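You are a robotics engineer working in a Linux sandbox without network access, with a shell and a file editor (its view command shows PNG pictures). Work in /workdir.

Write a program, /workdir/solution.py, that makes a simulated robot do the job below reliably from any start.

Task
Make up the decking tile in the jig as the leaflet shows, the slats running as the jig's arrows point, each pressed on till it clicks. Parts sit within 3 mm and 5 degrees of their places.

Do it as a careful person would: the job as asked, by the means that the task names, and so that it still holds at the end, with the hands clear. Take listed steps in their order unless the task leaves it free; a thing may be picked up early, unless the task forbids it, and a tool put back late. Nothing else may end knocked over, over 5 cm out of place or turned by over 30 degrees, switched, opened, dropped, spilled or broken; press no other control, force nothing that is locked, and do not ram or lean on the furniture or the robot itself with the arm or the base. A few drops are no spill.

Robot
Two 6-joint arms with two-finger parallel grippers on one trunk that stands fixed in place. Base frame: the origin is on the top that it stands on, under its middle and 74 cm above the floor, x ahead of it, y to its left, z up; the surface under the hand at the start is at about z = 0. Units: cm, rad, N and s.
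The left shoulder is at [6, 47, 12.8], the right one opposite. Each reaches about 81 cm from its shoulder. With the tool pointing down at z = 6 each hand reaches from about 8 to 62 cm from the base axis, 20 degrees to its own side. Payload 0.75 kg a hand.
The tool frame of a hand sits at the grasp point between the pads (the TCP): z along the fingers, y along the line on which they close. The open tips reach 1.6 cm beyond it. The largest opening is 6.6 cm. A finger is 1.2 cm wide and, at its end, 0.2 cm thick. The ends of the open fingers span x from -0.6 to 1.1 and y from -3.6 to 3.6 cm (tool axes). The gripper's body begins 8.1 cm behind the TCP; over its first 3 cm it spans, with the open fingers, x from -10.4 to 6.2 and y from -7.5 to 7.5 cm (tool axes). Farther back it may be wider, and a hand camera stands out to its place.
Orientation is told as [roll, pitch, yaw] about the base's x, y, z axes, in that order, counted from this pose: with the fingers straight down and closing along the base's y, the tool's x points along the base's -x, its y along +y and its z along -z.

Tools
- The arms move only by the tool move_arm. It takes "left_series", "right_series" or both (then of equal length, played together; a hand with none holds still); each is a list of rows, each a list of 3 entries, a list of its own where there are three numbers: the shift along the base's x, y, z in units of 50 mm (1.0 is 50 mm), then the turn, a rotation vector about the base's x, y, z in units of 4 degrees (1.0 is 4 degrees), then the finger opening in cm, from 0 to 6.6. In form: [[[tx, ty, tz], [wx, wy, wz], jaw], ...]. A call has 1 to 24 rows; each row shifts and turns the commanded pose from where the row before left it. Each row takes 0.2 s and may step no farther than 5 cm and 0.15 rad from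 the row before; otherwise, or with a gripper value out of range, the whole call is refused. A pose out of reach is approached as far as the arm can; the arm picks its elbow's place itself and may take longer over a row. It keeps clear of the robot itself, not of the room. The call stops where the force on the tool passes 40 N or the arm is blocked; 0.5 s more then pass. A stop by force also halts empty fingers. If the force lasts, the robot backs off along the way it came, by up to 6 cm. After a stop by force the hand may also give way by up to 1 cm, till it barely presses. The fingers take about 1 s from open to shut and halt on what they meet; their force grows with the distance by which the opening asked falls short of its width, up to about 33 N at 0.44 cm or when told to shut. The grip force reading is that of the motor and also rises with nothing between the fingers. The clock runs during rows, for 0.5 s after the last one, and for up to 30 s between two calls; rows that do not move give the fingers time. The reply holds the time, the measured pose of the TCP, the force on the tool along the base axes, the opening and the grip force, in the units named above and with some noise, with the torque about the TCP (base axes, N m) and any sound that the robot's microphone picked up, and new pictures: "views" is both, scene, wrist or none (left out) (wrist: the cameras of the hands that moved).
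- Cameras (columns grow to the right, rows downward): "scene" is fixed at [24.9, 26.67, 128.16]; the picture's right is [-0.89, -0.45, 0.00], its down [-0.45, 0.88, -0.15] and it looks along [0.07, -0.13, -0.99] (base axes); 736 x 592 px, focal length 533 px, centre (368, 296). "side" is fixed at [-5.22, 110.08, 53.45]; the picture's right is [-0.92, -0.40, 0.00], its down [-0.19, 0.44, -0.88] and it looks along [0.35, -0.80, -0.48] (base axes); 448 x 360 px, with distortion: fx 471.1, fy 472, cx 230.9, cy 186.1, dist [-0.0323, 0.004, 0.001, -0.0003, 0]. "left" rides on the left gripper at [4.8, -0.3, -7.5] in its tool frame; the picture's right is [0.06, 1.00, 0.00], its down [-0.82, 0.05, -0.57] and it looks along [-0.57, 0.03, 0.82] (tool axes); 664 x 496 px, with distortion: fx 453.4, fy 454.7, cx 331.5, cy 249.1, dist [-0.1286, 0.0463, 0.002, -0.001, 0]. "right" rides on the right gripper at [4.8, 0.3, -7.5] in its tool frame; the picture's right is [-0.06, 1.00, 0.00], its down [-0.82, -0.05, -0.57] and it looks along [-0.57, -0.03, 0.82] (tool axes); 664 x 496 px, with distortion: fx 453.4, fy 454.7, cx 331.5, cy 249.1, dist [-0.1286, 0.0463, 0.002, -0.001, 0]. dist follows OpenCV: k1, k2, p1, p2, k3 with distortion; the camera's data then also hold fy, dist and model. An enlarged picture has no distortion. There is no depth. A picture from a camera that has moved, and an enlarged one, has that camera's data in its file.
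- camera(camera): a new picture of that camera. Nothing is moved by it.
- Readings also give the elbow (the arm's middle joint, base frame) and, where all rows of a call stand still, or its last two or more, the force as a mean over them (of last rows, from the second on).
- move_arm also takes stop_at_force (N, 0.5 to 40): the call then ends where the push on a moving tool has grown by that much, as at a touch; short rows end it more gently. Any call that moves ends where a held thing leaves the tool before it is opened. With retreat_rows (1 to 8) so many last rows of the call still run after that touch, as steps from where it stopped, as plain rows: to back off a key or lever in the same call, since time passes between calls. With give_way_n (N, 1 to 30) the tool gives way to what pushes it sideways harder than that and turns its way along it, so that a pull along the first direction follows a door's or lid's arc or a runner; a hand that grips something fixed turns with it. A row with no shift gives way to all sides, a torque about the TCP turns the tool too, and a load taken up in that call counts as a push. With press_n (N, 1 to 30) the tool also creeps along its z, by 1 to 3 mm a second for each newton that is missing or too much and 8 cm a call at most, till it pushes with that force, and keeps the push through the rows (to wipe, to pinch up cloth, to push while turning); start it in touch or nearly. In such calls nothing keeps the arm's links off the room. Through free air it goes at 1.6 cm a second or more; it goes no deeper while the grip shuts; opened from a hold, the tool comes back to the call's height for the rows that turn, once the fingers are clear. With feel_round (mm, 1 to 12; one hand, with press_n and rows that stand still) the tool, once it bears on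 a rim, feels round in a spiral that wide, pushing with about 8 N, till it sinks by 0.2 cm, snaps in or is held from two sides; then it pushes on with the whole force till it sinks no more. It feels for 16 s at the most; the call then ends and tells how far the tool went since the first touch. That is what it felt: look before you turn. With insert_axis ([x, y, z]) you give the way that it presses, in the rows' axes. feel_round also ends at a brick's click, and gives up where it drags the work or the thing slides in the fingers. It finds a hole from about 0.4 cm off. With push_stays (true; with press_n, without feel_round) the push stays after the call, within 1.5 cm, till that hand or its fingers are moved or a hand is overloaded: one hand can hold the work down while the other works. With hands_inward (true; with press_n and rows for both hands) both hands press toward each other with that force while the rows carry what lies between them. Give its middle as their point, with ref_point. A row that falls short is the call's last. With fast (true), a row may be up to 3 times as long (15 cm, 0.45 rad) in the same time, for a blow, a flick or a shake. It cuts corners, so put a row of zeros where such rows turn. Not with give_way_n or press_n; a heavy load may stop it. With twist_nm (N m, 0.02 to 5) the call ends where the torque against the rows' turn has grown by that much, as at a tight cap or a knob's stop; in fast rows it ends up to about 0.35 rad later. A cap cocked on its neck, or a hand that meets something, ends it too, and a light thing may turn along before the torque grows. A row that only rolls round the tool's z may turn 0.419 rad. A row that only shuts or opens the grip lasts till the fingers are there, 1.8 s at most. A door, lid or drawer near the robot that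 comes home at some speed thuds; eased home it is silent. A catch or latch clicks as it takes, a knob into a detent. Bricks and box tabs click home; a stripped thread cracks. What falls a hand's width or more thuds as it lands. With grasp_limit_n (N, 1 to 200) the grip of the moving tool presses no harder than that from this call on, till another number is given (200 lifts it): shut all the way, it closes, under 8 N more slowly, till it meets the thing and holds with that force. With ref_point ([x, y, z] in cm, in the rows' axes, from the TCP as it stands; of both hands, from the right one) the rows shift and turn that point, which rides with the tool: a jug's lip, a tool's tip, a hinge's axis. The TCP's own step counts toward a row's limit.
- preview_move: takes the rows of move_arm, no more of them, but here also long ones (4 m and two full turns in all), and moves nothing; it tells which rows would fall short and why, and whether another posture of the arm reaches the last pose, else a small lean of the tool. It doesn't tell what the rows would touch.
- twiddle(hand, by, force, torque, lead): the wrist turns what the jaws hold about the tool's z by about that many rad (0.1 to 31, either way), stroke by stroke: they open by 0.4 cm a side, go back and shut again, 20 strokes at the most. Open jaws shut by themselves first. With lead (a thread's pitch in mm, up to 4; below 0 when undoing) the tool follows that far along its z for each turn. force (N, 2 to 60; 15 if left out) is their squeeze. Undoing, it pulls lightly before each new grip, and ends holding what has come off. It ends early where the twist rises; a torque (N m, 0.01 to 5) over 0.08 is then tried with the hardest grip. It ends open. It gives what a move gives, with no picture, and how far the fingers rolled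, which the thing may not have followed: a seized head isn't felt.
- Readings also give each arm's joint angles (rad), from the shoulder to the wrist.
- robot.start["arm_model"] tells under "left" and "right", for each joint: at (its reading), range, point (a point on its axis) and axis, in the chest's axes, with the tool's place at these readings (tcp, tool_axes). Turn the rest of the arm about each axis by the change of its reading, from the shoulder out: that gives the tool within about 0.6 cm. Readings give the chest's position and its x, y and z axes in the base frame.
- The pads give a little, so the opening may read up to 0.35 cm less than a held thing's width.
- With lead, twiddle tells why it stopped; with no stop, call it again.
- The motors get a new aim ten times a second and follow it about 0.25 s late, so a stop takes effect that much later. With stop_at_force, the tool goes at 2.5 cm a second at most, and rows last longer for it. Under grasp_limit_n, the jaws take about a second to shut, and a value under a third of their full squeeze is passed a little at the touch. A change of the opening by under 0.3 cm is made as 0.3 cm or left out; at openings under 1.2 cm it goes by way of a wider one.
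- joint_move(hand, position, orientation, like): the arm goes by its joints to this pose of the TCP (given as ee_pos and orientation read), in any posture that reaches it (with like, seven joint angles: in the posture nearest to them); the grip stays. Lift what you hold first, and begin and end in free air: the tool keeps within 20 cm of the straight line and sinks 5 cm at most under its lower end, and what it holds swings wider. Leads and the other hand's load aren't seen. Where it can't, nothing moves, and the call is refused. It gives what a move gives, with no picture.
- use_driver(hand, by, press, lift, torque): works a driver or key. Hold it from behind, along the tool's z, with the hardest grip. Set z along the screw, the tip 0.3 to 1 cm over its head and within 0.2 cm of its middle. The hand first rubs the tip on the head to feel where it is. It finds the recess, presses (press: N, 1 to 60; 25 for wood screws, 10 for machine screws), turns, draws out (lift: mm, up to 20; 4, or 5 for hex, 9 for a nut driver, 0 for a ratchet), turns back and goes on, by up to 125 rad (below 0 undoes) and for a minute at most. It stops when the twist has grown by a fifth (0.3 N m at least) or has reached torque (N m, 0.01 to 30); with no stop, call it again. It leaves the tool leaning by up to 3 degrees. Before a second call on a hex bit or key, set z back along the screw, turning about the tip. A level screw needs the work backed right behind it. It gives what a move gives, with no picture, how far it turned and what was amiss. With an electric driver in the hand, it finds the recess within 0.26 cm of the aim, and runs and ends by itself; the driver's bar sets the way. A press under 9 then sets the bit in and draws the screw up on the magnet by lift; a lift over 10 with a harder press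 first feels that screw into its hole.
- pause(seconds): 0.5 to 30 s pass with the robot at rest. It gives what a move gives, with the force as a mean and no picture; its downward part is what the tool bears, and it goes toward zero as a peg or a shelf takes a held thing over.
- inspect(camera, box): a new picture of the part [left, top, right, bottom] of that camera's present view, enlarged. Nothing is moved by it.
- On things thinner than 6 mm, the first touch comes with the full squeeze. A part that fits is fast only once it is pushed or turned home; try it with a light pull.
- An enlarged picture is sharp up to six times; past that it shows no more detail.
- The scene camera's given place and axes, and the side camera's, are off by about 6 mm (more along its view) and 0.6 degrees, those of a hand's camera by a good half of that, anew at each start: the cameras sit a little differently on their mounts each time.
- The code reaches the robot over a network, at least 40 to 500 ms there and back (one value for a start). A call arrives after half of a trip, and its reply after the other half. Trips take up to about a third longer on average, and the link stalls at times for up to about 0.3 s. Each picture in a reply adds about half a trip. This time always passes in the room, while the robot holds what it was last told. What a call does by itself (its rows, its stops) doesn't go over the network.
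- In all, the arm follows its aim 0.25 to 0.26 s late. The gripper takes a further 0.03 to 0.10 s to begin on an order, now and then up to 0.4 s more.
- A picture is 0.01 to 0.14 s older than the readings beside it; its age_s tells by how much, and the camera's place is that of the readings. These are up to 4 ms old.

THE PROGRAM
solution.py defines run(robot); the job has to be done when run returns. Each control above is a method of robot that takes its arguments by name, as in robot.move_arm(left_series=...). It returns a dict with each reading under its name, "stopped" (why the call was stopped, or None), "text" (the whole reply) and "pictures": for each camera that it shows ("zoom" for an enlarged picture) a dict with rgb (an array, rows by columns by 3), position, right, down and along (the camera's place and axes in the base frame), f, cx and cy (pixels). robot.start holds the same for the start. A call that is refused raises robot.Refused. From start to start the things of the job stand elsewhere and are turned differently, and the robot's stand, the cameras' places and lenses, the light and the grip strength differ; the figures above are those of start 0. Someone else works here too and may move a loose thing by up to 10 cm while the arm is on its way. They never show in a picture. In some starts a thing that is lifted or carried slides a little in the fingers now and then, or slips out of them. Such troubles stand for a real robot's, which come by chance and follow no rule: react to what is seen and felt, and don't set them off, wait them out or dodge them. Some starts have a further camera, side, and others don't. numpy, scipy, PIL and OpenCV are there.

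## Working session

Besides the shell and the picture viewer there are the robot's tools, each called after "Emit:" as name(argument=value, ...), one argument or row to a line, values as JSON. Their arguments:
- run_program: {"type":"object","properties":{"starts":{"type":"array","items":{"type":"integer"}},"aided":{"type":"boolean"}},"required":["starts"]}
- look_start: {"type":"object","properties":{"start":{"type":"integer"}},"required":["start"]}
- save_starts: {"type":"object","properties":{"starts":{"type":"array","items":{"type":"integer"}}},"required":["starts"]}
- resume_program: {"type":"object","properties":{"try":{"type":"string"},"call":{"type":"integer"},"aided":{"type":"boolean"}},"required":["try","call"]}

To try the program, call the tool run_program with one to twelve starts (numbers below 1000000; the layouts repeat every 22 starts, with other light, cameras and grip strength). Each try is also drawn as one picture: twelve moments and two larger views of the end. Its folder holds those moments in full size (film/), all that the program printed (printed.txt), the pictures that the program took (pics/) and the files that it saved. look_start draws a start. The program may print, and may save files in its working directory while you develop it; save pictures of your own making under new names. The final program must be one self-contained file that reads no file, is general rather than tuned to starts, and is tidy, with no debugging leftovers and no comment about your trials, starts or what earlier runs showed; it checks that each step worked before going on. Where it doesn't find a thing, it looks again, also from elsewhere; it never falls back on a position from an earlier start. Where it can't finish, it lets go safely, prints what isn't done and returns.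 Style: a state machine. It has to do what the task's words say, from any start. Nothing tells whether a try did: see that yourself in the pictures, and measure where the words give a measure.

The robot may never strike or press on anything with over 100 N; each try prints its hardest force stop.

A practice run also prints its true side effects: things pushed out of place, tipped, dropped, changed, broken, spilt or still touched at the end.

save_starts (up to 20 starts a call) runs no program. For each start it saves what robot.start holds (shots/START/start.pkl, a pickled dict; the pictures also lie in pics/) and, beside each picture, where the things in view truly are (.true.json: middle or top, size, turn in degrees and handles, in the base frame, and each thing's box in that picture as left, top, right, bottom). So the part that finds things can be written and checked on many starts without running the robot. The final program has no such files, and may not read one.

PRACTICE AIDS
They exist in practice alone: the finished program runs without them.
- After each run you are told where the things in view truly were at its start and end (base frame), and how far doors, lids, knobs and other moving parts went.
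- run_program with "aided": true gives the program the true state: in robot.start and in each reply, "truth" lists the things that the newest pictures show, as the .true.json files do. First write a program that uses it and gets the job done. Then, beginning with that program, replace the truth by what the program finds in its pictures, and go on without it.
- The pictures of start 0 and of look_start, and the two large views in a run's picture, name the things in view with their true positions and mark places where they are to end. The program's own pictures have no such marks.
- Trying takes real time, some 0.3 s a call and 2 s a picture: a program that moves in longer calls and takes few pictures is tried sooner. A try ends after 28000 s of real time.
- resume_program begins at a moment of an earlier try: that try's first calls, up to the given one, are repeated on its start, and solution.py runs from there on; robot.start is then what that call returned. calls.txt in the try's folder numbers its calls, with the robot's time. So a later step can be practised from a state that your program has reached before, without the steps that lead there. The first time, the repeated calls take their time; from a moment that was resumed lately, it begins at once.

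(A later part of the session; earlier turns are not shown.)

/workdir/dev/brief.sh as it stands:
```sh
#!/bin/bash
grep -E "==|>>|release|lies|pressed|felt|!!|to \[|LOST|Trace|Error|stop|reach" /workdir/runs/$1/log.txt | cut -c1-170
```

```bash
cd /workdir; wc -l src/*.py; dev/brief.sh 032_start52 | cut -c1-200 | tail -120
```

```text
  145 src/10_geometry.py
  292 src/20_shapes.py
  318 src/30_vision.py
  245 src/50_arm.py
  299 src/60_planner.py
  243 src/70_world.py
  457 src/80_job.py
 1999 total
    to [43.4 3.3 1.4 89.4 0.1]
    felt to [-0.5 0.8 0.4 0.2 0.3 -0.1] False
    release at [-0.9 1 1.5 0.3 0.4 0.2]  F [0.4, -0.5, -7.7] held 1.32
    lies [-0.9 1.1 0.6 -0.2 0 -0.1]  OK
  == pale5 [44.8 -12.8 0 155.5 0] right pitch 10 off [0 0 0.4] 
  >> DROP pale5 [37.7 -3.2 4.8 169 0.4]
    release at [43.3 74.7 33.7 0.1 -0.4 79.5]  F [-6.7, -11.0, -1.4] held 3.52
  !! CARRY -> SURVEY
  == pale5 [37.7 -5.7 0.2 -5.8 0] right pitch 10 off [0 0 0.4] PERCHED
  !! GRIP -> PLAN
  == pale5 [37.2 -4.6 1.9 -8.9 40.3] right pitch -10 off [0 0 0.4] PERCHED
  == pale5SIDE [37.6 -5 3.6 -0.6 1.9] right pitch 0 off [0 0 2.5] PERCHED
  !! GRIP -> PLAN
  == pale5SIDE [37.1 -5.1 3.4 -0.4 4.8] right pitch -15 off [0 0 2.6] PERCHED
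  !! GRIP -> PLAN
  == pale5SIDE [37.9 -5.3 4.2 -0.6 5.7] right pitch 15 off [0 0 2.6] PERCHED
  == pale5 [38.8 -4.7 3 -1 10.6] right pitch 10 off [0 0 0.4] PERCHED
  == pale5SIDE [39 -5 3.9 -0.9 5.5] right pitch 0 off [0 0 2.5] PERCHED
  !! GRIP -> PLAN
  == pale5SIDE [40.6 -5.2 5.2 -1.2 9.9] right pitch -15 off [0 0 2.6] PERCHED
  == pale5 [42.2 -6.3 5 -0.8 10.9] right pitch 10 off [0 0 0.4] PERCHED
  == pale5SIDE [41.1 -5.9 4.4 -1.3 6] right pitch 0 off [0 0 2.5] PERCHED
  == pale5 [40.7 -5.1 2.6 -1.5 5.3] right pitch 10 off [0 0 0.4] PERCHED
  !! APPROACH -> SURVEY
  == pale5 [29.2 -9.7 1.8 168.1 0] right pitch -10 off [0 0 0.4] PERCHED
  !! GRIP -> PLAN
  == pale5 [29.8 -9.8 0.1 168.6 0.2] right pitch 20 off [0 0 0.5] PERCHED
  !! GRIP -> PLAN
  == pale5 [29.7 -9.8 0.2 168.4 1.2] right pitch -20 off [0 0 0.5] PERCHED
  !! GRIP -> PLAN
  >> push [29.8 -9.8 0 168.6 0.4] right pitch 0 yaw 57 from [31.8 -13.8 0.6] to [37.1 -11.6 0.6]
  == pale6 [31.4 -9.3 1.8 6.9 0] right pitch 10 off [0 0 0.4] PERCHED
  >> DROP pale6 [31.2 -9.1 6.3 35.8 56.3]
    release at [-173.6 -2.7 48.9 55.2 18.4 -49.4]  F [1.6, 0.5, 2.5] held 3.48
  !! CARRY -> SURVEY
  == pale5 [31.4 -11.4 0 161.3 0] right pitch 10 off [0 0 0.4] 
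  >> DROP pale5 [31.4 -11.4 2.5 161 0.5]
    release at [65.6 178.1 10.7 -0.6 0 71.5]  F [0.2, 0.0, -6.2] held 3.52
  !! CARRY -> SURVEY
  == pale5 [31.4 -11.6 0 160.1 0] right pitch 10 off [0 0 0.4] 
    to [30.8 3.4 2.9 179.6 0.1]
    release at [0.2 0.5 8.7 -0.9 -0.3 0.2]  F [6.8, 15.5, -0.8] held 3.52 mat [-0.3 -1.3 -0.2]
    lies [-1.6 0.2 2.6 -0.2 -0.1 0.1]  OK
    pressed 26 [1 4.3 18.2] [-2.4, -2.4, 28.3] True
  == pale8 [28.3 -26 0 88.1 0] right pitch -30 off [0 0 0.6] 
    to [43.4 3.3 2.9 89.4 0.1]
    release at [-0.8 -0.4 8.9 0 0 0.1]  F [-9.6, -10.9, -1.1] held 3.52 mat [0.6 -1.4 0]
    lies [-0.9 0.3 1.7 -0.1 0.4 0.1]  OK
    pressed 26 [8.2 -5.5 19.9] [-2.6, -4.1, 24.3] True
  >> push [37.9 -6.8 0 -1.3 0] right pitch -25 yaw 62 from [45.9 -5.5 0.7] to [36.1 -9.1 0.7]
  == pale6 [29.4 -9 0 170.7 0] left pitch -20 off [0 0 0.5] 
    to [43.6 15.9 2.9 179.4 0.1]
    release at [0.2 0 7.9 0.1 0 -0.1]  F [1.0, -0.8, 3.1] held 3.52 mat [1.1 0.4 0]
    lies [-1.2 0.1 1.7 -0.2 0.3 -0.4]  OK
    pressed 26 [0.7 -1.7 17] [-5.9, 3.9, 29.4] True
  >> push [63.1 -19.7 0 119.8 0] right pitch -38 yaw 47 from [69.1 -21.2 1] to [59.8 -26.8 1]
  == pale7 [58.5 -22.6 0 75 0] right pitch 10 off [0 0 0.4] 
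    to [27.5 -12.5 0 90 0]
    release at [0 -1.1 2.7 0 -0.1 0]  F [1.3, 1.7, 2.5] held 3.52
  == pale7 [27.6 -12.8 0 90.1 0] left pitch 20 off [0 0 0.5] 
    to [31 16 2.9 89.4 0.1]
    release at [-0.6 -0.2 7.2 0.9 -0.5 -0.1]  F [-6.1, 5.3, -0.5] held 3.52 mat [1.2 0.1 -0.1]
    lies [-0.7 -0.3 2.2 0.1 -0.2 -0.2]  OK
    pressed 26 [-2.1 -2.8 17.8] [-3.5, 3.2, 29.4] True
  == dark9 [16.9 -27.9 0 28.6 0] right pitch 0 off [0 0 0.8] 
  >> DROP dark9 [23.7 -14.4 4.1 13.7 0.9]
    release at [-143.2 -279.4 11.9 -1 0 -75.6]  F [-2.9, -8.0, -0.9] held 3.48 mat [1.2 0.1 -0.1]
  !! CARRY -> SURVEY
  == dark9 [23.7 -14.6 0 24.6 0] right pitch 0 off [0 0 0.8] 
    to [30.8 -0.7 2.9 -0.6 0.1]
    release at [0.7 0.8 11.6 -0.6 0.3 0.1]  F [-1.4, -1.6, 0.7] held 3.48 mat [0.6 -0.5 -0.1]
    lies [-2.1 -0.3 3.1 -0.1 0.2 -0.2]  OK
    pressed 26 [2.1 2.8 17.9] [-0.6, -1.9, 28.5] True
  == dark11 [35.3 -43.1 0 147.5 0] right pitch 20 off [0 0 0.9] 
    to [39.2 3.2 2.9 -90.8 0]
    release at [0.3 -0.7 12.5 -0.5 -0.2 0.1]  F [-9.3, -11.2, -1.1] held 3.52 mat [-0.5 0.2 0]
    lies [-0.9 0.1 2.6 -0.2 -0.2 -0.5]  OK
    pressed 26 [7.2 -1.2 19.1] [0.6, -2.7, 26.8] True
  == dark16 [12.8 6.8 0 153.4 0] left pitch 20 off [0 0 0.9] 
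    to [31 7.6 2.9 179.4 0.1]
    release at [0 -0.7 11 -0.4 -0.1 0]  F [0.4, -2.3, 2.8] held 3.52 mat [0.5 0.6 -0.1]
    lies [-0.8 -2.2 2.5 0.4 -0.3 0.3]  OK
    pressed 26 [-0.2 -0.8 17.4] [-4.6, 6.7, 26.0] True
  == dark10 [17 -11.8 0 50 0] left pitch 20 off [0 0 0.9] 
    to [27 16.1 2.9 89.5 0]
    release at [0.2 -0.5 11.3 -0.2 0.2 0.3]  F [0.3, -0.9, 2.9] held 3.52 mat [0.9 -1 -0.2]
    lies [-0.1 -0.1 1.2 0.6 -0.3 0.4]  OK
    pressed 26 [-1.3 -0.2 17.7] [-4.5, 5.6, 25.7] True
  == dark12 [38.7 -27.9 0 64.5 0] right pitch 0 off [0 0 0.8] 
    to [20 -5 0 90 0]
    release at [1 -1.3 2.4 -0.4 -0.6 0.1]  F [1.0, 1.2, 2.9] held 3.48
  == dark12 [20.1 -4.9 0 90.4 0] left pitch 0 off [0 0 0.8] 
  >> DROP dark12 [23.8 -2.2 6.1 90.6 0.3]
    release at [-27.3 38.5 60.8 -0.1 -0.3 0.6]  F [6.7, -15.1, -0.3] held 3.52
  !! CARRY -> SURVEY
  == dark12 [16.7 -1.7 0 65.4 0] left pitch 20 off [0 0 0.9] 
  == dark12BACK [16.7 -1.6 0 65.3 0] left pitch -20 off [0 0 0.5] 
    to [10 15 0 45 0]
    release at [0.6 0.7 2.5 0.2 -0.1 -0.2]  F [0.6, 0.9, 8.4] held 3.52
  == dark12BACK [10.2 15.1 0 45.2 0] left pitch -44 off [0 0 0.6] 
    to [13.4 25.9 6.3 45 108]
    release at [-0.2 0.5 0.2 0.3 0.1 0.2]  F [0.5, -1.6, 2.9] held 3.52
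  !! SET_DOWN -> SURVEY
  == dark12 [17.2 29.6 0 43.9 0] left pitch 0 off [0 0 0.8] 
    to [35.2 16 2.9 89.2 0.1]
    release at [0.2 -0.2 10.9 -0.2 0.5 -0.1]  F [0.7, -0.6, 2.8] held 3.48 mat [-0.4 -1.3 0]
    lies [-1.2 0.5 2.2 0.2 0.3 -0.2]  OK
    pressed 26 [-0.3 -1.6 17.1] [-4.5, 5.5, 27.6] True
  == dark13 [49.6 -29.6 0 90.5 0] right pitch 0 off [0 0 0.8] 
    to [20 -5 0 90 0]
    release at [-0.7 1.3 2.8 0.2 -0.1 -0.2]  F [0.0, 1.5, 2.9] held 3.52
  == dark13 [19.8 -5.2 0 90.3 0] left pitch 10 off [0 0 0.8] 
  >> DROP dark13 [41.3 12.4 5.7 -153.3 0.6]
    release at [-268.4 -60.4 57.2 -0.6 -0.3 116.7]  F [4.5, -4.9, -2.6] held 3.52
  !! CARRY -> SURVEY
  == dark13 [41.5 12.3 4.7 26.1 0] left pitch 0 off [0 0 0.8] PERCHED
    to [43.6 11.8 2.9 -0.6 0.1]
    release at [0.1 -0.7 11.8 -0.1 0.7 0]  F [1.9, -0.9, 0.5] held 3.52 mat [1.1 0.8 0.1]
    lies [-1.6 0.6 2 -0.2 0.1 -0.2]  OK
    pressed 26 [1.4 -1.3 17] [-2.5, 3.0, 29.4] True
```

```bash
cd /workdir; cat src/80_job.py
```

```text
# ---------------------------------------------------------------- the job

State = enum.Enum('State', 'FIND_JIG CALIBRATE SURVEY SEARCH PLAN PUSH APPROACH GRIP CARRY SET_DOWN PUT_BACK '
                           'SEAT CHECK PRESS FIRM_UP FINISH DONE')
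PICTURE = dict(rest=2, views='wrist')  # ends a move with a picture taken at rest


def backed_off(tool, height):
    """The tool drawn back along its fingers till they are that much higher, unless they lie flat."""
    return tool @ frame(origin=(0, 0, height / min(tool[2, 2], -0.7)))


class Job:
    """A state machine: each state is a method that does one step, checks it and returns the next state."""

    MOST_MOVES = 80

    def __init__(self, robot):
        self.robot, self.world = robot, World(robot)
        self.moves = self.searches = self.stuck = self.refusals = 0
        self.trouble = ''
        self.arm = self.part = self.place = self.places = self.planner = None
        self.turn = self.number = self.spot = None

    def step(self, state):
        try:
            return getattr(self, state.name.lower())()
        except self.robot.Refused as refusal:
            self.refusals += 1
            self.trouble = f'the robot refused a call ({refusal})'
            for arm in self.world.arms:
                arm.restart()
            if self.refusals > 6:
                return self.report()
            if self.world.having('held'):
                return State.PUT_BACK
            return State.SURVEY if self.refusals < 4 and self.moves else State.FINISH

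    # ---- what the states share

    def move(self, arm, target, margin=1.5, **options):
        """Take the tool to the target over what is in the way."""
        hull = [BODY_HULL, finger_hull(max(arm.jaw, arm.opening))]
        hull += [apply(part.state, part.kind.underside) for part in self.world.having('held') if part.holder is arm]
        stations = self.world.terrain(margin).route(arm, target, np.vstack(hull))
        return stations is not None and arm.travel(stations, **options)

    def park(self):
        """Take both hands to the sides, out of the scene camera's view."""
        for arm in self.world.arms:
            waist = np.sign(arm.chain.shoulder[1]) * np.radians(60)
            home = hand_pose((*(arm.chain.shoulder + 21 * rot_z(waist)[:, 0])[:2], 22), waist)
            for _ in range(3):
                if apart(arm.tool(), home) < 5 or self.move(arm, home):
                    break
                arm.line(backed_off(arm.tool(), 5))

    def use(self, arm):
        if arm is not self.arm:
            self.park()
        self.arm = arm

    def make_planner(self, terrain):
        return Planner(terrain, self.world.arms, self.part.kind, self.places)

    def give_up(self, trouble):
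        self.trouble = trouble
        return State.FINISH

    def blame_grip(self):
        self.part.surcharge[self.world.arms.index(self.arm), self.number] += 0.8
        self.part.surcharge += 0.25

    def blame_place(self):
        self.place.surcharge[self.world.arms.index(self.arm)] += 0.4

    def lost(self):
        """The part isn't where it should be: look for it."""
        self.part.lose()
        self.searches = 0
        return State.SURVEY

    def holding(self):
        return abs(self.arm.opening - self.part.kind.width + 0.1) < 0.5

    def dropped(self):
        self.part.lose()
        self.arm.line(raised(self.arm.tool(), 2))
        return self.lost()

    def look_at_held(self, view):
        """Check how the part sits in the fingers. A small difference is left to the earlier measure."""
        world, part = self.world, self.part
        saved, before = world.belief.save(), part.state
        pivot = np.r_[0, 0, 0, part.state[1, :3]]  # a part that slides sinks, and turns about the line of the grip
        world.belief.loosen(part.index, spread(0.06, 0.55, 0.015, 0.012) + 0.04 ** 2 * np.outer(pivot, pivot))
        seen = world.fit(view, self.arm, [part], 0.5)
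        slide = np.abs(difference(before, part.state))
        if not seen or (slide[:3].max() < 0.2 and slide[3:].max() < 0.03):
            world.belief.restore(saved)
            world.belief.loosen(part.index, spread(0.02, 0.02, 0.004, 0.003))
            world.fit(view, self.arm, [part], 0.5, seek=False)
        return seen

    def look_at_work(self, view):
        world = self.world
        return world.fit(view, self.arm, [world.jig] + world.having('seated'), 0.4)

    def line_up(self, height, slack):
        """Bring the held part exactly over its place. Returns whether it is still held."""
        if self.holding():
            view = self.arm.view()
            self.look_at_held(view)
            self.look_at_work(view)
            self.arm.settle(raised(self.goal(), height), self.part.state,
                            slack * np.array((0.08, 0.08, 0.15, 0.02, 0.015, 0.012)), 4)
        return self.holding()

    def lower(self, height, **options):
        self.arm.line(raised(self.goal(), height) @ inverse(self.part.state), step=0.7, touching=True, **options)

    def ease_in(self):
        """Put the held mat down on the jig's floor; if it catches on something, feel for the way in."""
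        def down():
            return self.part.pose[2, 3] - self.goal()[2, 3] < 0.5

        self.lower(0.9)
        self.arm.push_down(4, 5)
        if not down():
            self.arm.push_down(8, 3, feel_round=4)
        self.arm.follow([self.arm.q], touching=True)
        return down()

    def goal(self):
        return self.spot if self.place is None else self.place.pose @ self.turn

    def let_go(self, **options):
        """Open the fingers and draw them back; the part is taken to lie where it was held."""
        pose = self.part.pose
        self.arm.grip(self.part.kind.opening)
        self.part.lies(pose, False)
        self.arm.line(backed_off(self.arm.tool(), 3.2), **options)

    def gripping_pose(self):
        """Where the tool takes hold of the part. One that lies on other things is gripped as deep as they allow."""
        part, kind = self.part, self.part.kind
        if not part.perched:
            return part.pose @ self.turn @ kind.grips[self.number]
        tool = levelled(part.pose @ level(0, 0, 1), part.pose[2, 3]) @ self.turn @ kind.grips[self.number]
        terrain = self.world.terrain(without=[part])
        room = min(terrain.gap(terrain.tight, tool, finger_hull(opening, (0, 0.5, 1, 2)))
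                   for opening in (kind.opening, kind.width + 0.4))
        return raised(tool, max(min(kind.tip_height, 0.15) - room, 0.1 - kind.tip_height))

    def squared(self):
        """The pose of the part once the closing fingers have set it square between them."""
        tool, grip = self.arm.tool(), self.turn @ self.part.kind.grips[self.number]
        held = inverse(tool) @ self.part.pose
        middle = apply(held, apply(grip, TIP))
        turn = rotation(np.cross(held[:3, :3] @ grip[:3, 1], (0, 1, 0)))
        return tool @ frame(turn, middle * (1, 0, 1)) @ shifted(held, -middle)

    def press_on(self, place, forces):
        """Press on the middle of the slat in this place with the fingertips. Returns whether it has clicked."""
        top, terrain = apply(place.pose, (0, 0, SLAT[2] + 0.9)), self.world.terrain()
        angles = list(itertools.product(np.arange(16) * np.pi / 8, np.radians((20, 10, 0, -10, -20, -30, -40))))
        tools = np.array([hand_over(top, yaw, pitch) for yaw, pitch in angles])
        cost = np.array([terrain.strain(arm, tools, 4) + 2 * np.square(angles)[:, 1] + 3 * (arm is not self.arm)
                         + 0.05 * np.abs(arm.chain.joints(tools) - arm.q).sum(1) for arm in self.world.arms])
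        side, way = np.unravel_index(cost.argmin(), cost.shape)
        arm, tool = self.world.arms[side], tools[way]
        if not self.arm.clicked:
            self.use(arm)
            arm.jaw, arm.clicked = 1.5, False
        for force in forces:
            if self.arm.clicked or not self.move(arm, raised(tool, 1)):
                break
            arm.line(raised(tool, -0.5), touching=True)
            arm.push_down(force, 10)
            arm.line(raised(tool, 3), step=1.3)
        clicked, self.arm.clicked = self.arm.clicked, False
        return clicked

    def accept(self, place):
        """The part lies in this place: a slat is still to be pressed on."""
        self.place = place
        if place.base is not self.world.jig:
            return State.PRESS
        self.world.fill(place, self.part)
        return State.SURVEY

    # ---- the states

    def find_jig(self):
        world = self.world
        for _ in range(3):
            self.park()
            view = world.scene()
            world.find_leaflet(view)
            if world.find_fixture(view, world.camera, world.jig, JIG_FLOOR, TABLE, np.radians(np.arange(-45, 45, 5))):
                arrows = world.read_arrows(view, world.camera)
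                if arrows:
                    world.lay_out(arrows)
                    return State.CALIBRATE
        return self.give_up('the jig and its arrows were not found')

    def calibrate(self):
        """Look at the jig from several sides, to learn where the hands and the cameras truly are."""
        world = self.world
        world.jig.put(world.jig.pose, spread(1.4, 0.04, 0.002, 0.015))
        fingers = Body(world.belief, None, np.eye(4), FIXED)
        for arm in world.arms:
            tools = world.terrain(3.5).viewpoints(arm, world.jig.pose[:3, 3], (22, 30))
            taken, good, fingers_seen = [], 0, False
            while tools and good < 5 and len(taken) < 9:
                joints = arm.chain.joints(np.array(tools)) * (2, 2, 2, 1, 1, 0.5)
                novelty = [min((np.linalg.norm(q - other) for other in taken), default=0) for q in joints]
                taken.append(joints[np.argmax(novelty)])
                if not self.move(arm, tools.pop(np.argmax(novelty)), 3.5, **PICTURE):
                    continue
                view = arm.view()
                if not fingers_seen:
                    masks, view.masks = view.masks, view.masks[:0]
                    fingers.shape, fingers.holder = finger_shape(arm.opening), arm
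                    fingers_seen = world.fit(view, arm, [fingers], 0.6)
                    view.masks = masks
                good += world.fit(view, arm, [world.jig], 0.6) > 0
            self.park()
            if good < 2:
                return self.give_up(f'the {arm.side} hand camera does not make out the jig')
        world.jig.put(world.jig.pose, FIXED)
        world.camera.put(world.camera.pose, spread(0.6, 1.0, 0.011, 0.011))
        world.fit(world.scene(), world.camera, [world.jig], 0.5)
        world.camera.put(world.camera.pose, FIXED)
        return State.SURVEY

    def survey(self):
        world = self.world
        if not world.places:
            return State.FIRM_UP
        self.park()
        view = world.scene()
        world.tidy = world.tidy or view
        world.find_leaflet(view)
        world.confirm(view)
        if world.having('lost'):
            world.discover(view, world.camera, TABLE)
        for part in world.having('lost'):
            if part.tone is not None:
                world.discover_fallen(view, part)
        in_the_way = any(part.perched for part in world.having('loose'))
        return State.SEARCH if world.having('lost') and not self.searches and not in_the_way else State.PLAN

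    def search(self):
        """Look for lost parts with the hands' cameras, first where they were last."""
        world = self.world
        self.searches += 1
        points = [np.array([x, y, 0.0]) for x in (8, 35, 60) for y in (-56, -28, 0, 28, 56)]
        points.sort(key=lambda point: np.linalg.norm(point - world.having('lost')[0].pose[:3, 3]))
        for point in [world.having('lost')[0].pose[:3, 3]] + points:
            arm = min(world.arms, key=lambda arm: np.linalg.norm(arm.chain.shoulder - point))
            self.use(arm)
            arm.jaw = FULL_OPEN
            tools = world.terrain().viewpoints(arm, point, (34, 40))
            if tools and self.move(arm, tools[0], **PICTURE):
                x, y, _ = point
                world.discover(arm.view(), arm, (x - 20, x + 20, y - 20, y + 20), 0.25)
            if not world.having('lost'):
                break
        self.park()
        return State.PLAN

    def plan(self):
        """Choose the part, the arm and the grip for the next step of the leaflet."""
        world = self.world
        self.moves += 1
        if self.moves > self.MOST_MOVES:
            return self.give_up('too many attempts failed')
        kind = min((place.kind for place in world.places), key=KINDS.index)
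        self.places = [place for place in world.places if place.kind is kind]
        parts = [part for part in world.having('loose') if part.kind.upright is kind]
        if not parts:
            return State.SEARCH if self.searches < 2 else self.give_up(f'a {kind.name} was not found')
        parts = [part for part in parts if part.perched or part.kind is not kind][:1] or parts
        self.part = parts[0]
        self.planner = self.make_planner(world.terrain())
        picks = [self.planner.pick(part.pose, part.surcharge, not part.perched) for part in parts]
        self.part, (cost, arm, self.turn, self.number) = min(zip(parts, picks), key=lambda option: option[1][0])
        if not np.isfinite(cost) or self.part.surcharge.min() > 0.9:
            return State.PUSH
        self.use(arm)
        return State.APPROACH

    def push(self):
        """Push a part that can't be gripped toward where it can."""
        world, part = self.world, self.part
        part.surcharge *= 0
        pusher = Pusher(self.make_planner(world.terrain(without=[part])), world.terrain(), part.pose)
        stroke = pusher.stroke(np.random.default_rng(self.moves))
        self.stuck = 0 if stroke else self.stuck + 1
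        if self.stuck:
            return State.SURVEY if self.stuck < 6 else self.give_up(f'a {part.kind.name} is out of reach')
        arm, start, end = stroke
        self.use(arm)
        arm.jaw = 0.0
        if self.move(arm, raised(start, Planner.LIFT)):
            arm.line(raised(start, 0.3), touching=True)
            arm.settle(start, np.eye(4), (0.25, 0.25, 0.2, 0.04, 0.04, 0.04), 2)
            arm.line(raised(end, -0.25), step=0.6, touching=True, rest=1)
            back = (start - end)[:3, 3]
            arm.line(raised(shifted(arm.tool(), 0.7 * back / np.linalg.norm(back)), Planner.LIFT))
        return self.lost()

    def approach(self):
        """Bring the open hand over the part and look at it."""
        arm, part, world = self.arm, self.part, self.world
        planned, tool = part.kind, self.gripping_pose()
        arm.jaw = part.kind.opening
        height = 2.8 if not (part.perched or part.strayed) else 8 if part.surcharge.any() and self.moves % 2 else 4.5
        if not self.move(arm, backed_off(tool, height / -tool[2, 2]), **PICTURE):
            self.blame_grip()
            return State.SURVEY
        view = arm.view()
        if part.perched:
            self.look_at_work(view)
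        seen = world.examine(view, arm, part)
        if part.kind is not planned:
            return State.PLAN
        if not seen or any(other.coincides(part.pose, 1.5) and abs(other.pose[2, 3] - part.pose[2, 3]) < 0.9
                           for other in world.having('seated', 'clicked') if other.kind is part.kind):
            self.blame_grip()
            return self.lost()
        place = world.place_under(part)
        return self.accept(place) if place and not part.pressed else State.GRIP

    def grip(self):
        arm, part, kind = self.arm, self.part, self.part.kind
        tool = self.gripping_pose()
        arm.line(backed_off(tool, 2.2))
        down = arm.line(backed_off(tool, 0.15), step=0.7, touching=True)
        if down and arm.tool()[2, 3] - tool[2, 3] < 0.75:
            arm.settle(tool, np.eye(4), (0.3, 0.15, 0.07, 0.025, 0.025, 0.03), 3)
            arm.grip(0, grasp_limit_n=kind.squeeze, views='wrist')
        part.pressed = False
        if not down or arm.jaw or not self.holding():
            self.blame_grip()
            arm.grip(kind.opening)
            arm.line(backed_off(arm.tool(), 3))
            return State.PLAN if part.perched else self.lost()
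        part.put(self.squared(), PERCHED / 4 if part.perched else FIXED)
        self.world.belief.loosen(part.index, spread(0.1, 0.02, 0.005, 0.03))
        self.world.fit(arm.view(), arm, [part], 0.5)
        part.status = 'held'
        part.put(inverse(arm.tool()) @ part.pose, spread(0.06, 0.04, 0.015, 0.008), arm)
        arm.line(raised(arm.tool(), Planner.LIFT), step=1.4)
        return State.CARRY

    def carry(self):
        """Take the part over its place, or over a free spot from which it can be passed on."""
        arm, part = self.arm, self.part
        grip = inverse(part.state)
        for number, pose in self.planner.deliver(arm, grip, part.pose, part.kind.awkward[self.number]):
            arrived = self.holding() and self.move(arm, raised(pose, part.kind.hover) @ grip, **PICTURE)
            if not self.holding():
                return self.dropped()
            if arrived and (number is None or part.kind is not part.kind.upright):
                self.place, self.spot = None, pose
                return State.SET_DOWN
            if arrived:
                self.place, self.turn = self.places[number], inverse(self.planner.goals[number]) @ pose
                return State.SEAT
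        self.blame_grip()
        return State.PUT_BACK

    def set_down(self):
        arm, part = self.arm, self.part
        self.look_at_held(arm.view())
        self.lower(0.1, rest=1)
        if not self.holding():
            return self.dropped()
        self.let_go()
        if lean(self.spot) > 0.1:  # it has tipped over
            return self.lost()
        part.lies(levelled(part.pose, 0), False)
        return State.SURVEY

    def put_back(self):
        """Put the held part down on whatever is under it."""
        arm, part, terrain = self.arm, self.part, self.world.terrain()
        arm.line(raised(arm.tool(), 0.1 - terrain.gap(terrain.tight, part.pose, part.kind.underside)), touching=True)
        self.let_go()
        return self.lost()

    def seat(self):
        """Line the part up over its place by the hand's camera, lower it and let go."""
        kind = self.part.kind
        self.world.forget_play()
        self.arm.clicked = False
        if not self.line_up(kind.hover, 2.5):
            return self.dropped()
        for _ in range(3):
            self.lower(kind.ready, **PICTURE)
            if not self.line_up(kind.ready, 1):
                return self.dropped()
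            if kind is not MAT or self.ease_in():
                break
        self.let_go(**PICTURE)
        return State.CHECK

    def check(self):
        """See whether the part lies in its place; if not, it is taken up again."""
        arm, part, world = self.arm, self.part, self.world
        view = arm.view()
        self.look_at_work(view)
        seen = world.refit(view, arm, part, raised(self.goal(), 0.15), spread(0.25, 0.35, 0.05, 0.035), 0.5)
        if seen and world.place_under(part) is self.place:
            return self.accept(self.place)
        self.blame_place()
        part.perched = True
        return State.PLAN

    def press(self):
        """Press the slat on till it clicks; if it doesn't, it is taken up again."""
        if not self.press_on(self.place, (26, 30, 30)):
            self.blame_place()
            self.part.perched = self.part.pressed = True
            return State.PLAN
        self.world.fill(self.place, self.part)
        return State.SURVEY

    def firm_up(self):
        """Press once more on the slats near which something was heard to come loose."""
        pops = [pop for arm in self.world.arms for pop in arm.pops]
        for part in self.world.having('clicked'):
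            if any(apart(part.pose, pop) < 10 for pop in pops):
                self.press_on(part.place, (28,))
        return State.FINISH

    def finish(self):
        self.park()
        return self.report()

    def report(self):
        missing = collections.Counter(part.kind.name for part in self.world.having('lost', 'loose', 'held'))
        if missing:
            print(f'Not done, since {self.trouble}. Still to be fitted:',
                  ', '.join(f'{count} x {name}' for name, count in missing.items()))
        else:
            print('The tile is made up, and every slat has clicked.')
        return State.DONE


def run(robot):
    job, state = Job(robot), State.FIND_JIG
    while state is not State.DONE:
        state = job.step(state)
```

```bash
cd /workdir; cat src/70_world.py
```

```text
# ---------------------------------------------------------------- what is known of the table

TABLE = (-8, 88, -78, 78)
FIXED = np.zeros((6, 6))
FLAT = spread(0.5, 0.02, 0.002, 0.05)  # doubt about a part that lies on the table
PERCHED = spread(0.7, 0.8, 0.12, 0.1)  # and about one that lies on something else


class Part(Body):
    """Its status is 'lost', 'loose', 'held', 'seated' (in the jig) or 'clicked' (one with its mat)."""

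    def __init__(self, belief, kind):
        super().__init__(belief, kind.shape, np.eye(4), FIXED)
        self.kind, self.status, self.perched = kind, 'lost', False
        self.surcharge = np.zeros((2, len(kind.grips)))  # for each arm and grip, from failures
        self.place = None
        self.tone = None  # of its upper face in the scene picture
        self.pressed = False  # in vain, as it lies now
        self.strayed = False  # it was lost once, and may lie any way up

    def become(self, kind):
        if kind is not self.kind:
            self.kind, self.shape, self.surcharge = kind, kind.shape, np.zeros((2, len(kind.grips)))

    def lies(self, pose, perched):
        self.status, self.perched = 'loose', perched
        self.put(pose, FIXED)

    def lose(self):
        self.status, self.strayed = 'lost', True
        self.put(self.pose, FIXED)
        self.become(self.kind.upright)

    def coincides(self, pose, distance):
        turn = wrap(heading(pose) - heading(self.pose), 2 * np.pi / self.kind.shape.symmetry)
        return apart(pose, self.pose) < distance and abs(turn) < 0.2


class Place:
    """Where a part belongs, on the jig or on a mat."""

    def __init__(self, kind, base, offset):
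        self.kind, self.base, self.offset = kind, base, offset
        self.surcharge = np.zeros(2)  # for each arm, from failures

    @property
    def pose(self):
        return self.base.pose @ self.offset


class World:
    def __init__(self, robot):
        self.robot, self.belief = robot, Belief()
        self.arms = [Arm(robot, side, self.belief) for side in ('left', 'right')]
        self.camera = FixedCamera(self.belief, None, View(robot.start['pictures']['scene']).given_pose, FIXED)
        self.jig = Body(self.belief, jig_shape(), np.eye(4), FIXED)
        self.leaflet = Body(self.belief, leaflet_shape(), np.eye(4), FIXED)
        self.fixtures = []  # the jig and the leaflet, once they are found
        self.parts = [Part(self.belief, kind) for kind in KINDS for _ in range(kind.count)]
        self.places = []  # those still to be filled
        self.tidy = None  # the scene as it looked after the latest place was filled

    def having(self, *status):
        return [part for part in self.parts if part.status in status]

    def standing(self):
        return self.fixtures + self.having('loose', 'seated')

    def terrain(self, margin=1.5, without=()):
        low = [body for body in self.standing() if body is not self.leaflet and body not in without]
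        tall = [body for body in self.fixtures if body is self.leaflet]
        return Terrain([arm.chain.shoulder for arm in self.arms], low, tall, margin)

    def scene(self):
        return View(self.robot.camera(camera='scene')['pictures']['scene'])

    def fit(self, view, eye, bodies, least=0.6, seek=True):
        """Fit the bodies to the view. Returns how well they were found, or 0 with nothing changed."""
        saved = self.belief.save()
        others = [body for body in self.standing() + self.having('held')
                  if body not in bodies and (apart(body.pose, bodies[0].pose) < 30 or body is self.leaflet)]
        share = fit(view, eye, bodies, others, seek)
        if share >= least:
            return share
        self.belief.restore(saved)
        return 0.0

    def refit(self, view, eye, body, pose, doubt, least=0.6, seek=True):
        """Fit one body afresh from this guess, and hold it fixed there."""
        body.put(pose, doubt)
        share = self.fit(view, eye, [body], least, seek)
        body.put(body.pose, FIXED)
        return share

    def find_fixture(self, view, eye, body, height, area, yaws=None):
        """Find the jig or the leaflet."""
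        before = body.pose
        for _, pose in view.outlines(eye.camera(), body.shape, area, height, 0.6, yaws)[:3]:
            if self.refit(view, eye, body, pose, FLAT, 0.5):
                self.fixtures += [] if body in self.fixtures else [body]
                return True
        body.put(before, FIXED)
        return False

    def find_leaflet(self, view):
        if self.leaflet not in self.fixtures or not self.refit(view, self.camera, self.leaflet, self.leaflet.pose, FLAT, 0.5):
            self.find_fixture(view, self.camera, self.leaflet, 0, (30, 85, -45, 45), np.radians(np.arange(-40, 41, 2.5)))

    def read_arrows(self, view, eye):
        """For each quarter of the jig the heading of its arrow, or None if one of them isn't clear."""
        brightness, arrows = np.log(view.rgb.mean(2) + 6), {}
        along, across = np.r_[-2.4:-0.8:0.2, 1:2.5:0.2], np.arange(-0.3, 0.31, 0.1)
        for i, j in CORNERS:
            lines = []
            for yaw in (0, np.pi / 2):
                camera = inverse(self.jig.pose @ level(i * ARROW_CENTRE, j * ARROW_CENTRE, 0, yaw)) @ eye.camera()
                lines.append(view.ground(brightness, camera, along, across, 0).min(1).mean())
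            if not abs(lines[0] - lines[1]) > 0.15:
                return None
            arrows[i, j] = np.argmin(lines) * np.pi / 2
        return arrows

    def lay_out(self, arrows):
        self.jig.shape = jig_shape(arrows)
        self.places = [Place(JOINER, self.jig, level(0, 0, -POCKET_DEPTH))]
        self.places += [Place(MAT, self.jig, level(i * MAT_CENTRE, j * MAT_CENTRE, 0, yaw))
                        for (i, j), yaw in arrows.items()]

    def place_under(self, part):
        """The open place that the part lies in, if any."""
        kind = part.kind
        for place, turn in itertools.product(self.places, kind.turns):
            miss = apply(inverse(place.pose @ turn) @ part.pose, kind.underside) - kind.underside
            if place.kind is kind and (np.abs(miss) < kind.leeway).all():
                return place
        return None

    def forget_play(self):
        """What sits in the jig has some play there, which is measured anew each time."""
        for part in self.having('seated'):
            part.put(part.place.pose, spread(0.06, 0.005, 0.001, 0.006))

    def fill(self, place, part):
        self.places.remove(place)
        part.place, self.tidy = place, None
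        if place.base is self.jig:
            part.status = 'seated'
            part.put(place.pose, FIXED)
        else:
            part.status = 'clicked'
            part.put(place.pose, FIXED)
            place.base.shape = place.base.shape.joined(part.shape, place.offset)
        if part.kind is MAT:
            self.places += [Place(DARK if row else PALE, part, level(0, row * SLAT_PITCH, SLAT_SEAT))
                            for row in (-1, 0, 1)]

    def confirm(self, view):
        """Check in the scene picture that the parts on the table are still where they were."""
        for part in self.having('loose'):
            if not part.perched and not self.refit(view, self.camera, part, part.pose, FLAT / 4, 0.65, False):
                part.lose()

    def try_as(self, view, eye, part, guess, doubt):
        """Fit a lost part from a level guess: (how well it was found, pose)."""
        return max(((self.refit(view, eye, part, guess @ level(0, 0, 0, turn), doubt, 0.4), part.pose)
                    for turn in ((0, np.pi / 2) if part.kind is MAT else (0,))), key=lambda trial: trial[0])

    def discover(self, view, eye, area, cell=0.4):
        """Look in this view for lost parts that lie clear on the table."""
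        camera, terrain = eye.camera(), self.terrain()
        arms = move_solids(inverse(camera), np.concatenate([arm.solids() for arm in self.arms if arm is not eye]))
        if self.leaflet in self.fixtures:
            view.masks = np.concatenate([view.masks, move_solids(inverse(camera), self.leaflet.solids())])
        candidates = [(score, kind, pose) for kind in {part.kind for part in self.having('lost')}
                      for score, pose in view.outlines(camera, kind.shape, area, 0, cell)[:30] if score > 0.45]
        for _, kind, guess in sorted(candidates, key=lambda candidate: -candidate[0]):
            lost = [part for part in self.having('lost') if part.kind is kind]
            face = apply(guess, kind.shape.probes[:, 0])
            if (not lost or np.mean(terrain.height(terrain.exact, face) > 0.5) > 0.1
                    or np.mean(hidden(apply(inverse(camera), face), arms)) > 0.7):
                continue
            part = min(lost, key=lambda part: apart(part.pose, guess))
            share, pose = self.try_as(view, eye, part, guess, FLAT)
            if share > 0.65:
                part.lies(pose, False)
                part.tone = view.tone_at(apply(inverse(camera), face)) if part.tone is None else part.tone
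                terrain = self.terrain()

    def discover_fallen(self, view, part):
        """Look for a lost part on and against other things, by what is new in the scene picture."""
        camera, terrain, masks = self.camera.camera(), self.terrain(), view.masks
        known = np.concatenate([body.solids() for body in self.arms + self.having('loose')])
        view.masks = np.concatenate([masks, move_solids(inverse(camera), known)])
        finds = [(score * len(kind.shape.face()), kind, pose) for kind in (part.kind, part.kind.on_side) if kind
                 for score, pose in view.arrivals(self.tidy, part.tone, camera, kind.shape, TABLE, 2)[:1]]
        view.masks = masks
        if finds:
            _, kind, guess = max(finds, key=lambda find: find[0])
            guess = along_sight(camera, guess, np.percentile(terrain.height(terrain.exact, apply(guess, kind.shape.face())), 75))
            part.become(kind)
            share, pose = self.try_as(view, self.camera, part, guess, PERCHED)
            part.lies(levelled(pose, max(pose[2, 3], 0)) if share > 0.6 else guess, True)

    def examine(self, view, eye, part):
        """Fit a loose part in a close view. One that has fallen may lean, or lie on its side or its back."""
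        start = levelled(part.pose, part.pose[2, 3])
        part.put(part.pose, PERCHED if part.perched else FLAT)
        if not self.fit(view, eye, [part], 0.9 if part.perched or part.strayed else 0.6):
            merit, kind, pose = max(self.poises(view, eye, part, start), key=lambda trial: trial[0])
            if merit < 0.55:
                return False
            part.become(kind)
            part.perched = lean(pose) > 0.07 or pose[2, 3] > 0.5
            part.put(*((pose, PERCHED / 9) if part.perched else (levelled(pose, 0), FLAT)))
            if not self.fit(view, eye, [part], 0.55):
                return False
        if part.strayed and part.kind.on_back and view.shows_hole(inverse(part.pose) @ eye.camera()):
            part.become(part.kind.on_back)
        return True

    def poises(self, view, eye, part, start):
        """Try the ways in which a part may lie near this level pose: (merit, kind, pose) of each."""
        side = part.kind.upright.on_side
        flat = part.kind.upright if part.kind is side else part.kind
        guesses = [(flat, roll, pitch) for roll in (0, -0.3, 0.3, -0.65, 0.65) for pitch in (0, -0.22, 0.22)]
        guesses += [(side, roll, 0) for roll in (0, -0.3, 0.3) if side]
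        saved = self.belief.save()
        for kind, roll, pitch in guesses:
            pose = start @ frame(rot_y(pitch) @ rot_x(roll))
            part.shape = kind.shape
            part.put(raised(pose, max(-apply(pose, kind.underside)[:, 2].min(), 0)), PERCHED)
            share, pose = self.fit(view, eye, [part]), part.pose
            part.shape = part.kind.shape
            self.belief.restore(saved)
            sunk = max(-0.3 - apply(pose, kind.underside)[:, 2].min(), 0)
            yield share - sunk - 0.1 * lean(pose), kind, pose


def along_sight(camera, pose, height):
    """The pose, slid along the camera's line of sight to this height."""
    sight = camera[:3, 3] - pose[:3, 3]
    return shifted(pose, sight * (height - pose[2, 3]) / sight[2])
```

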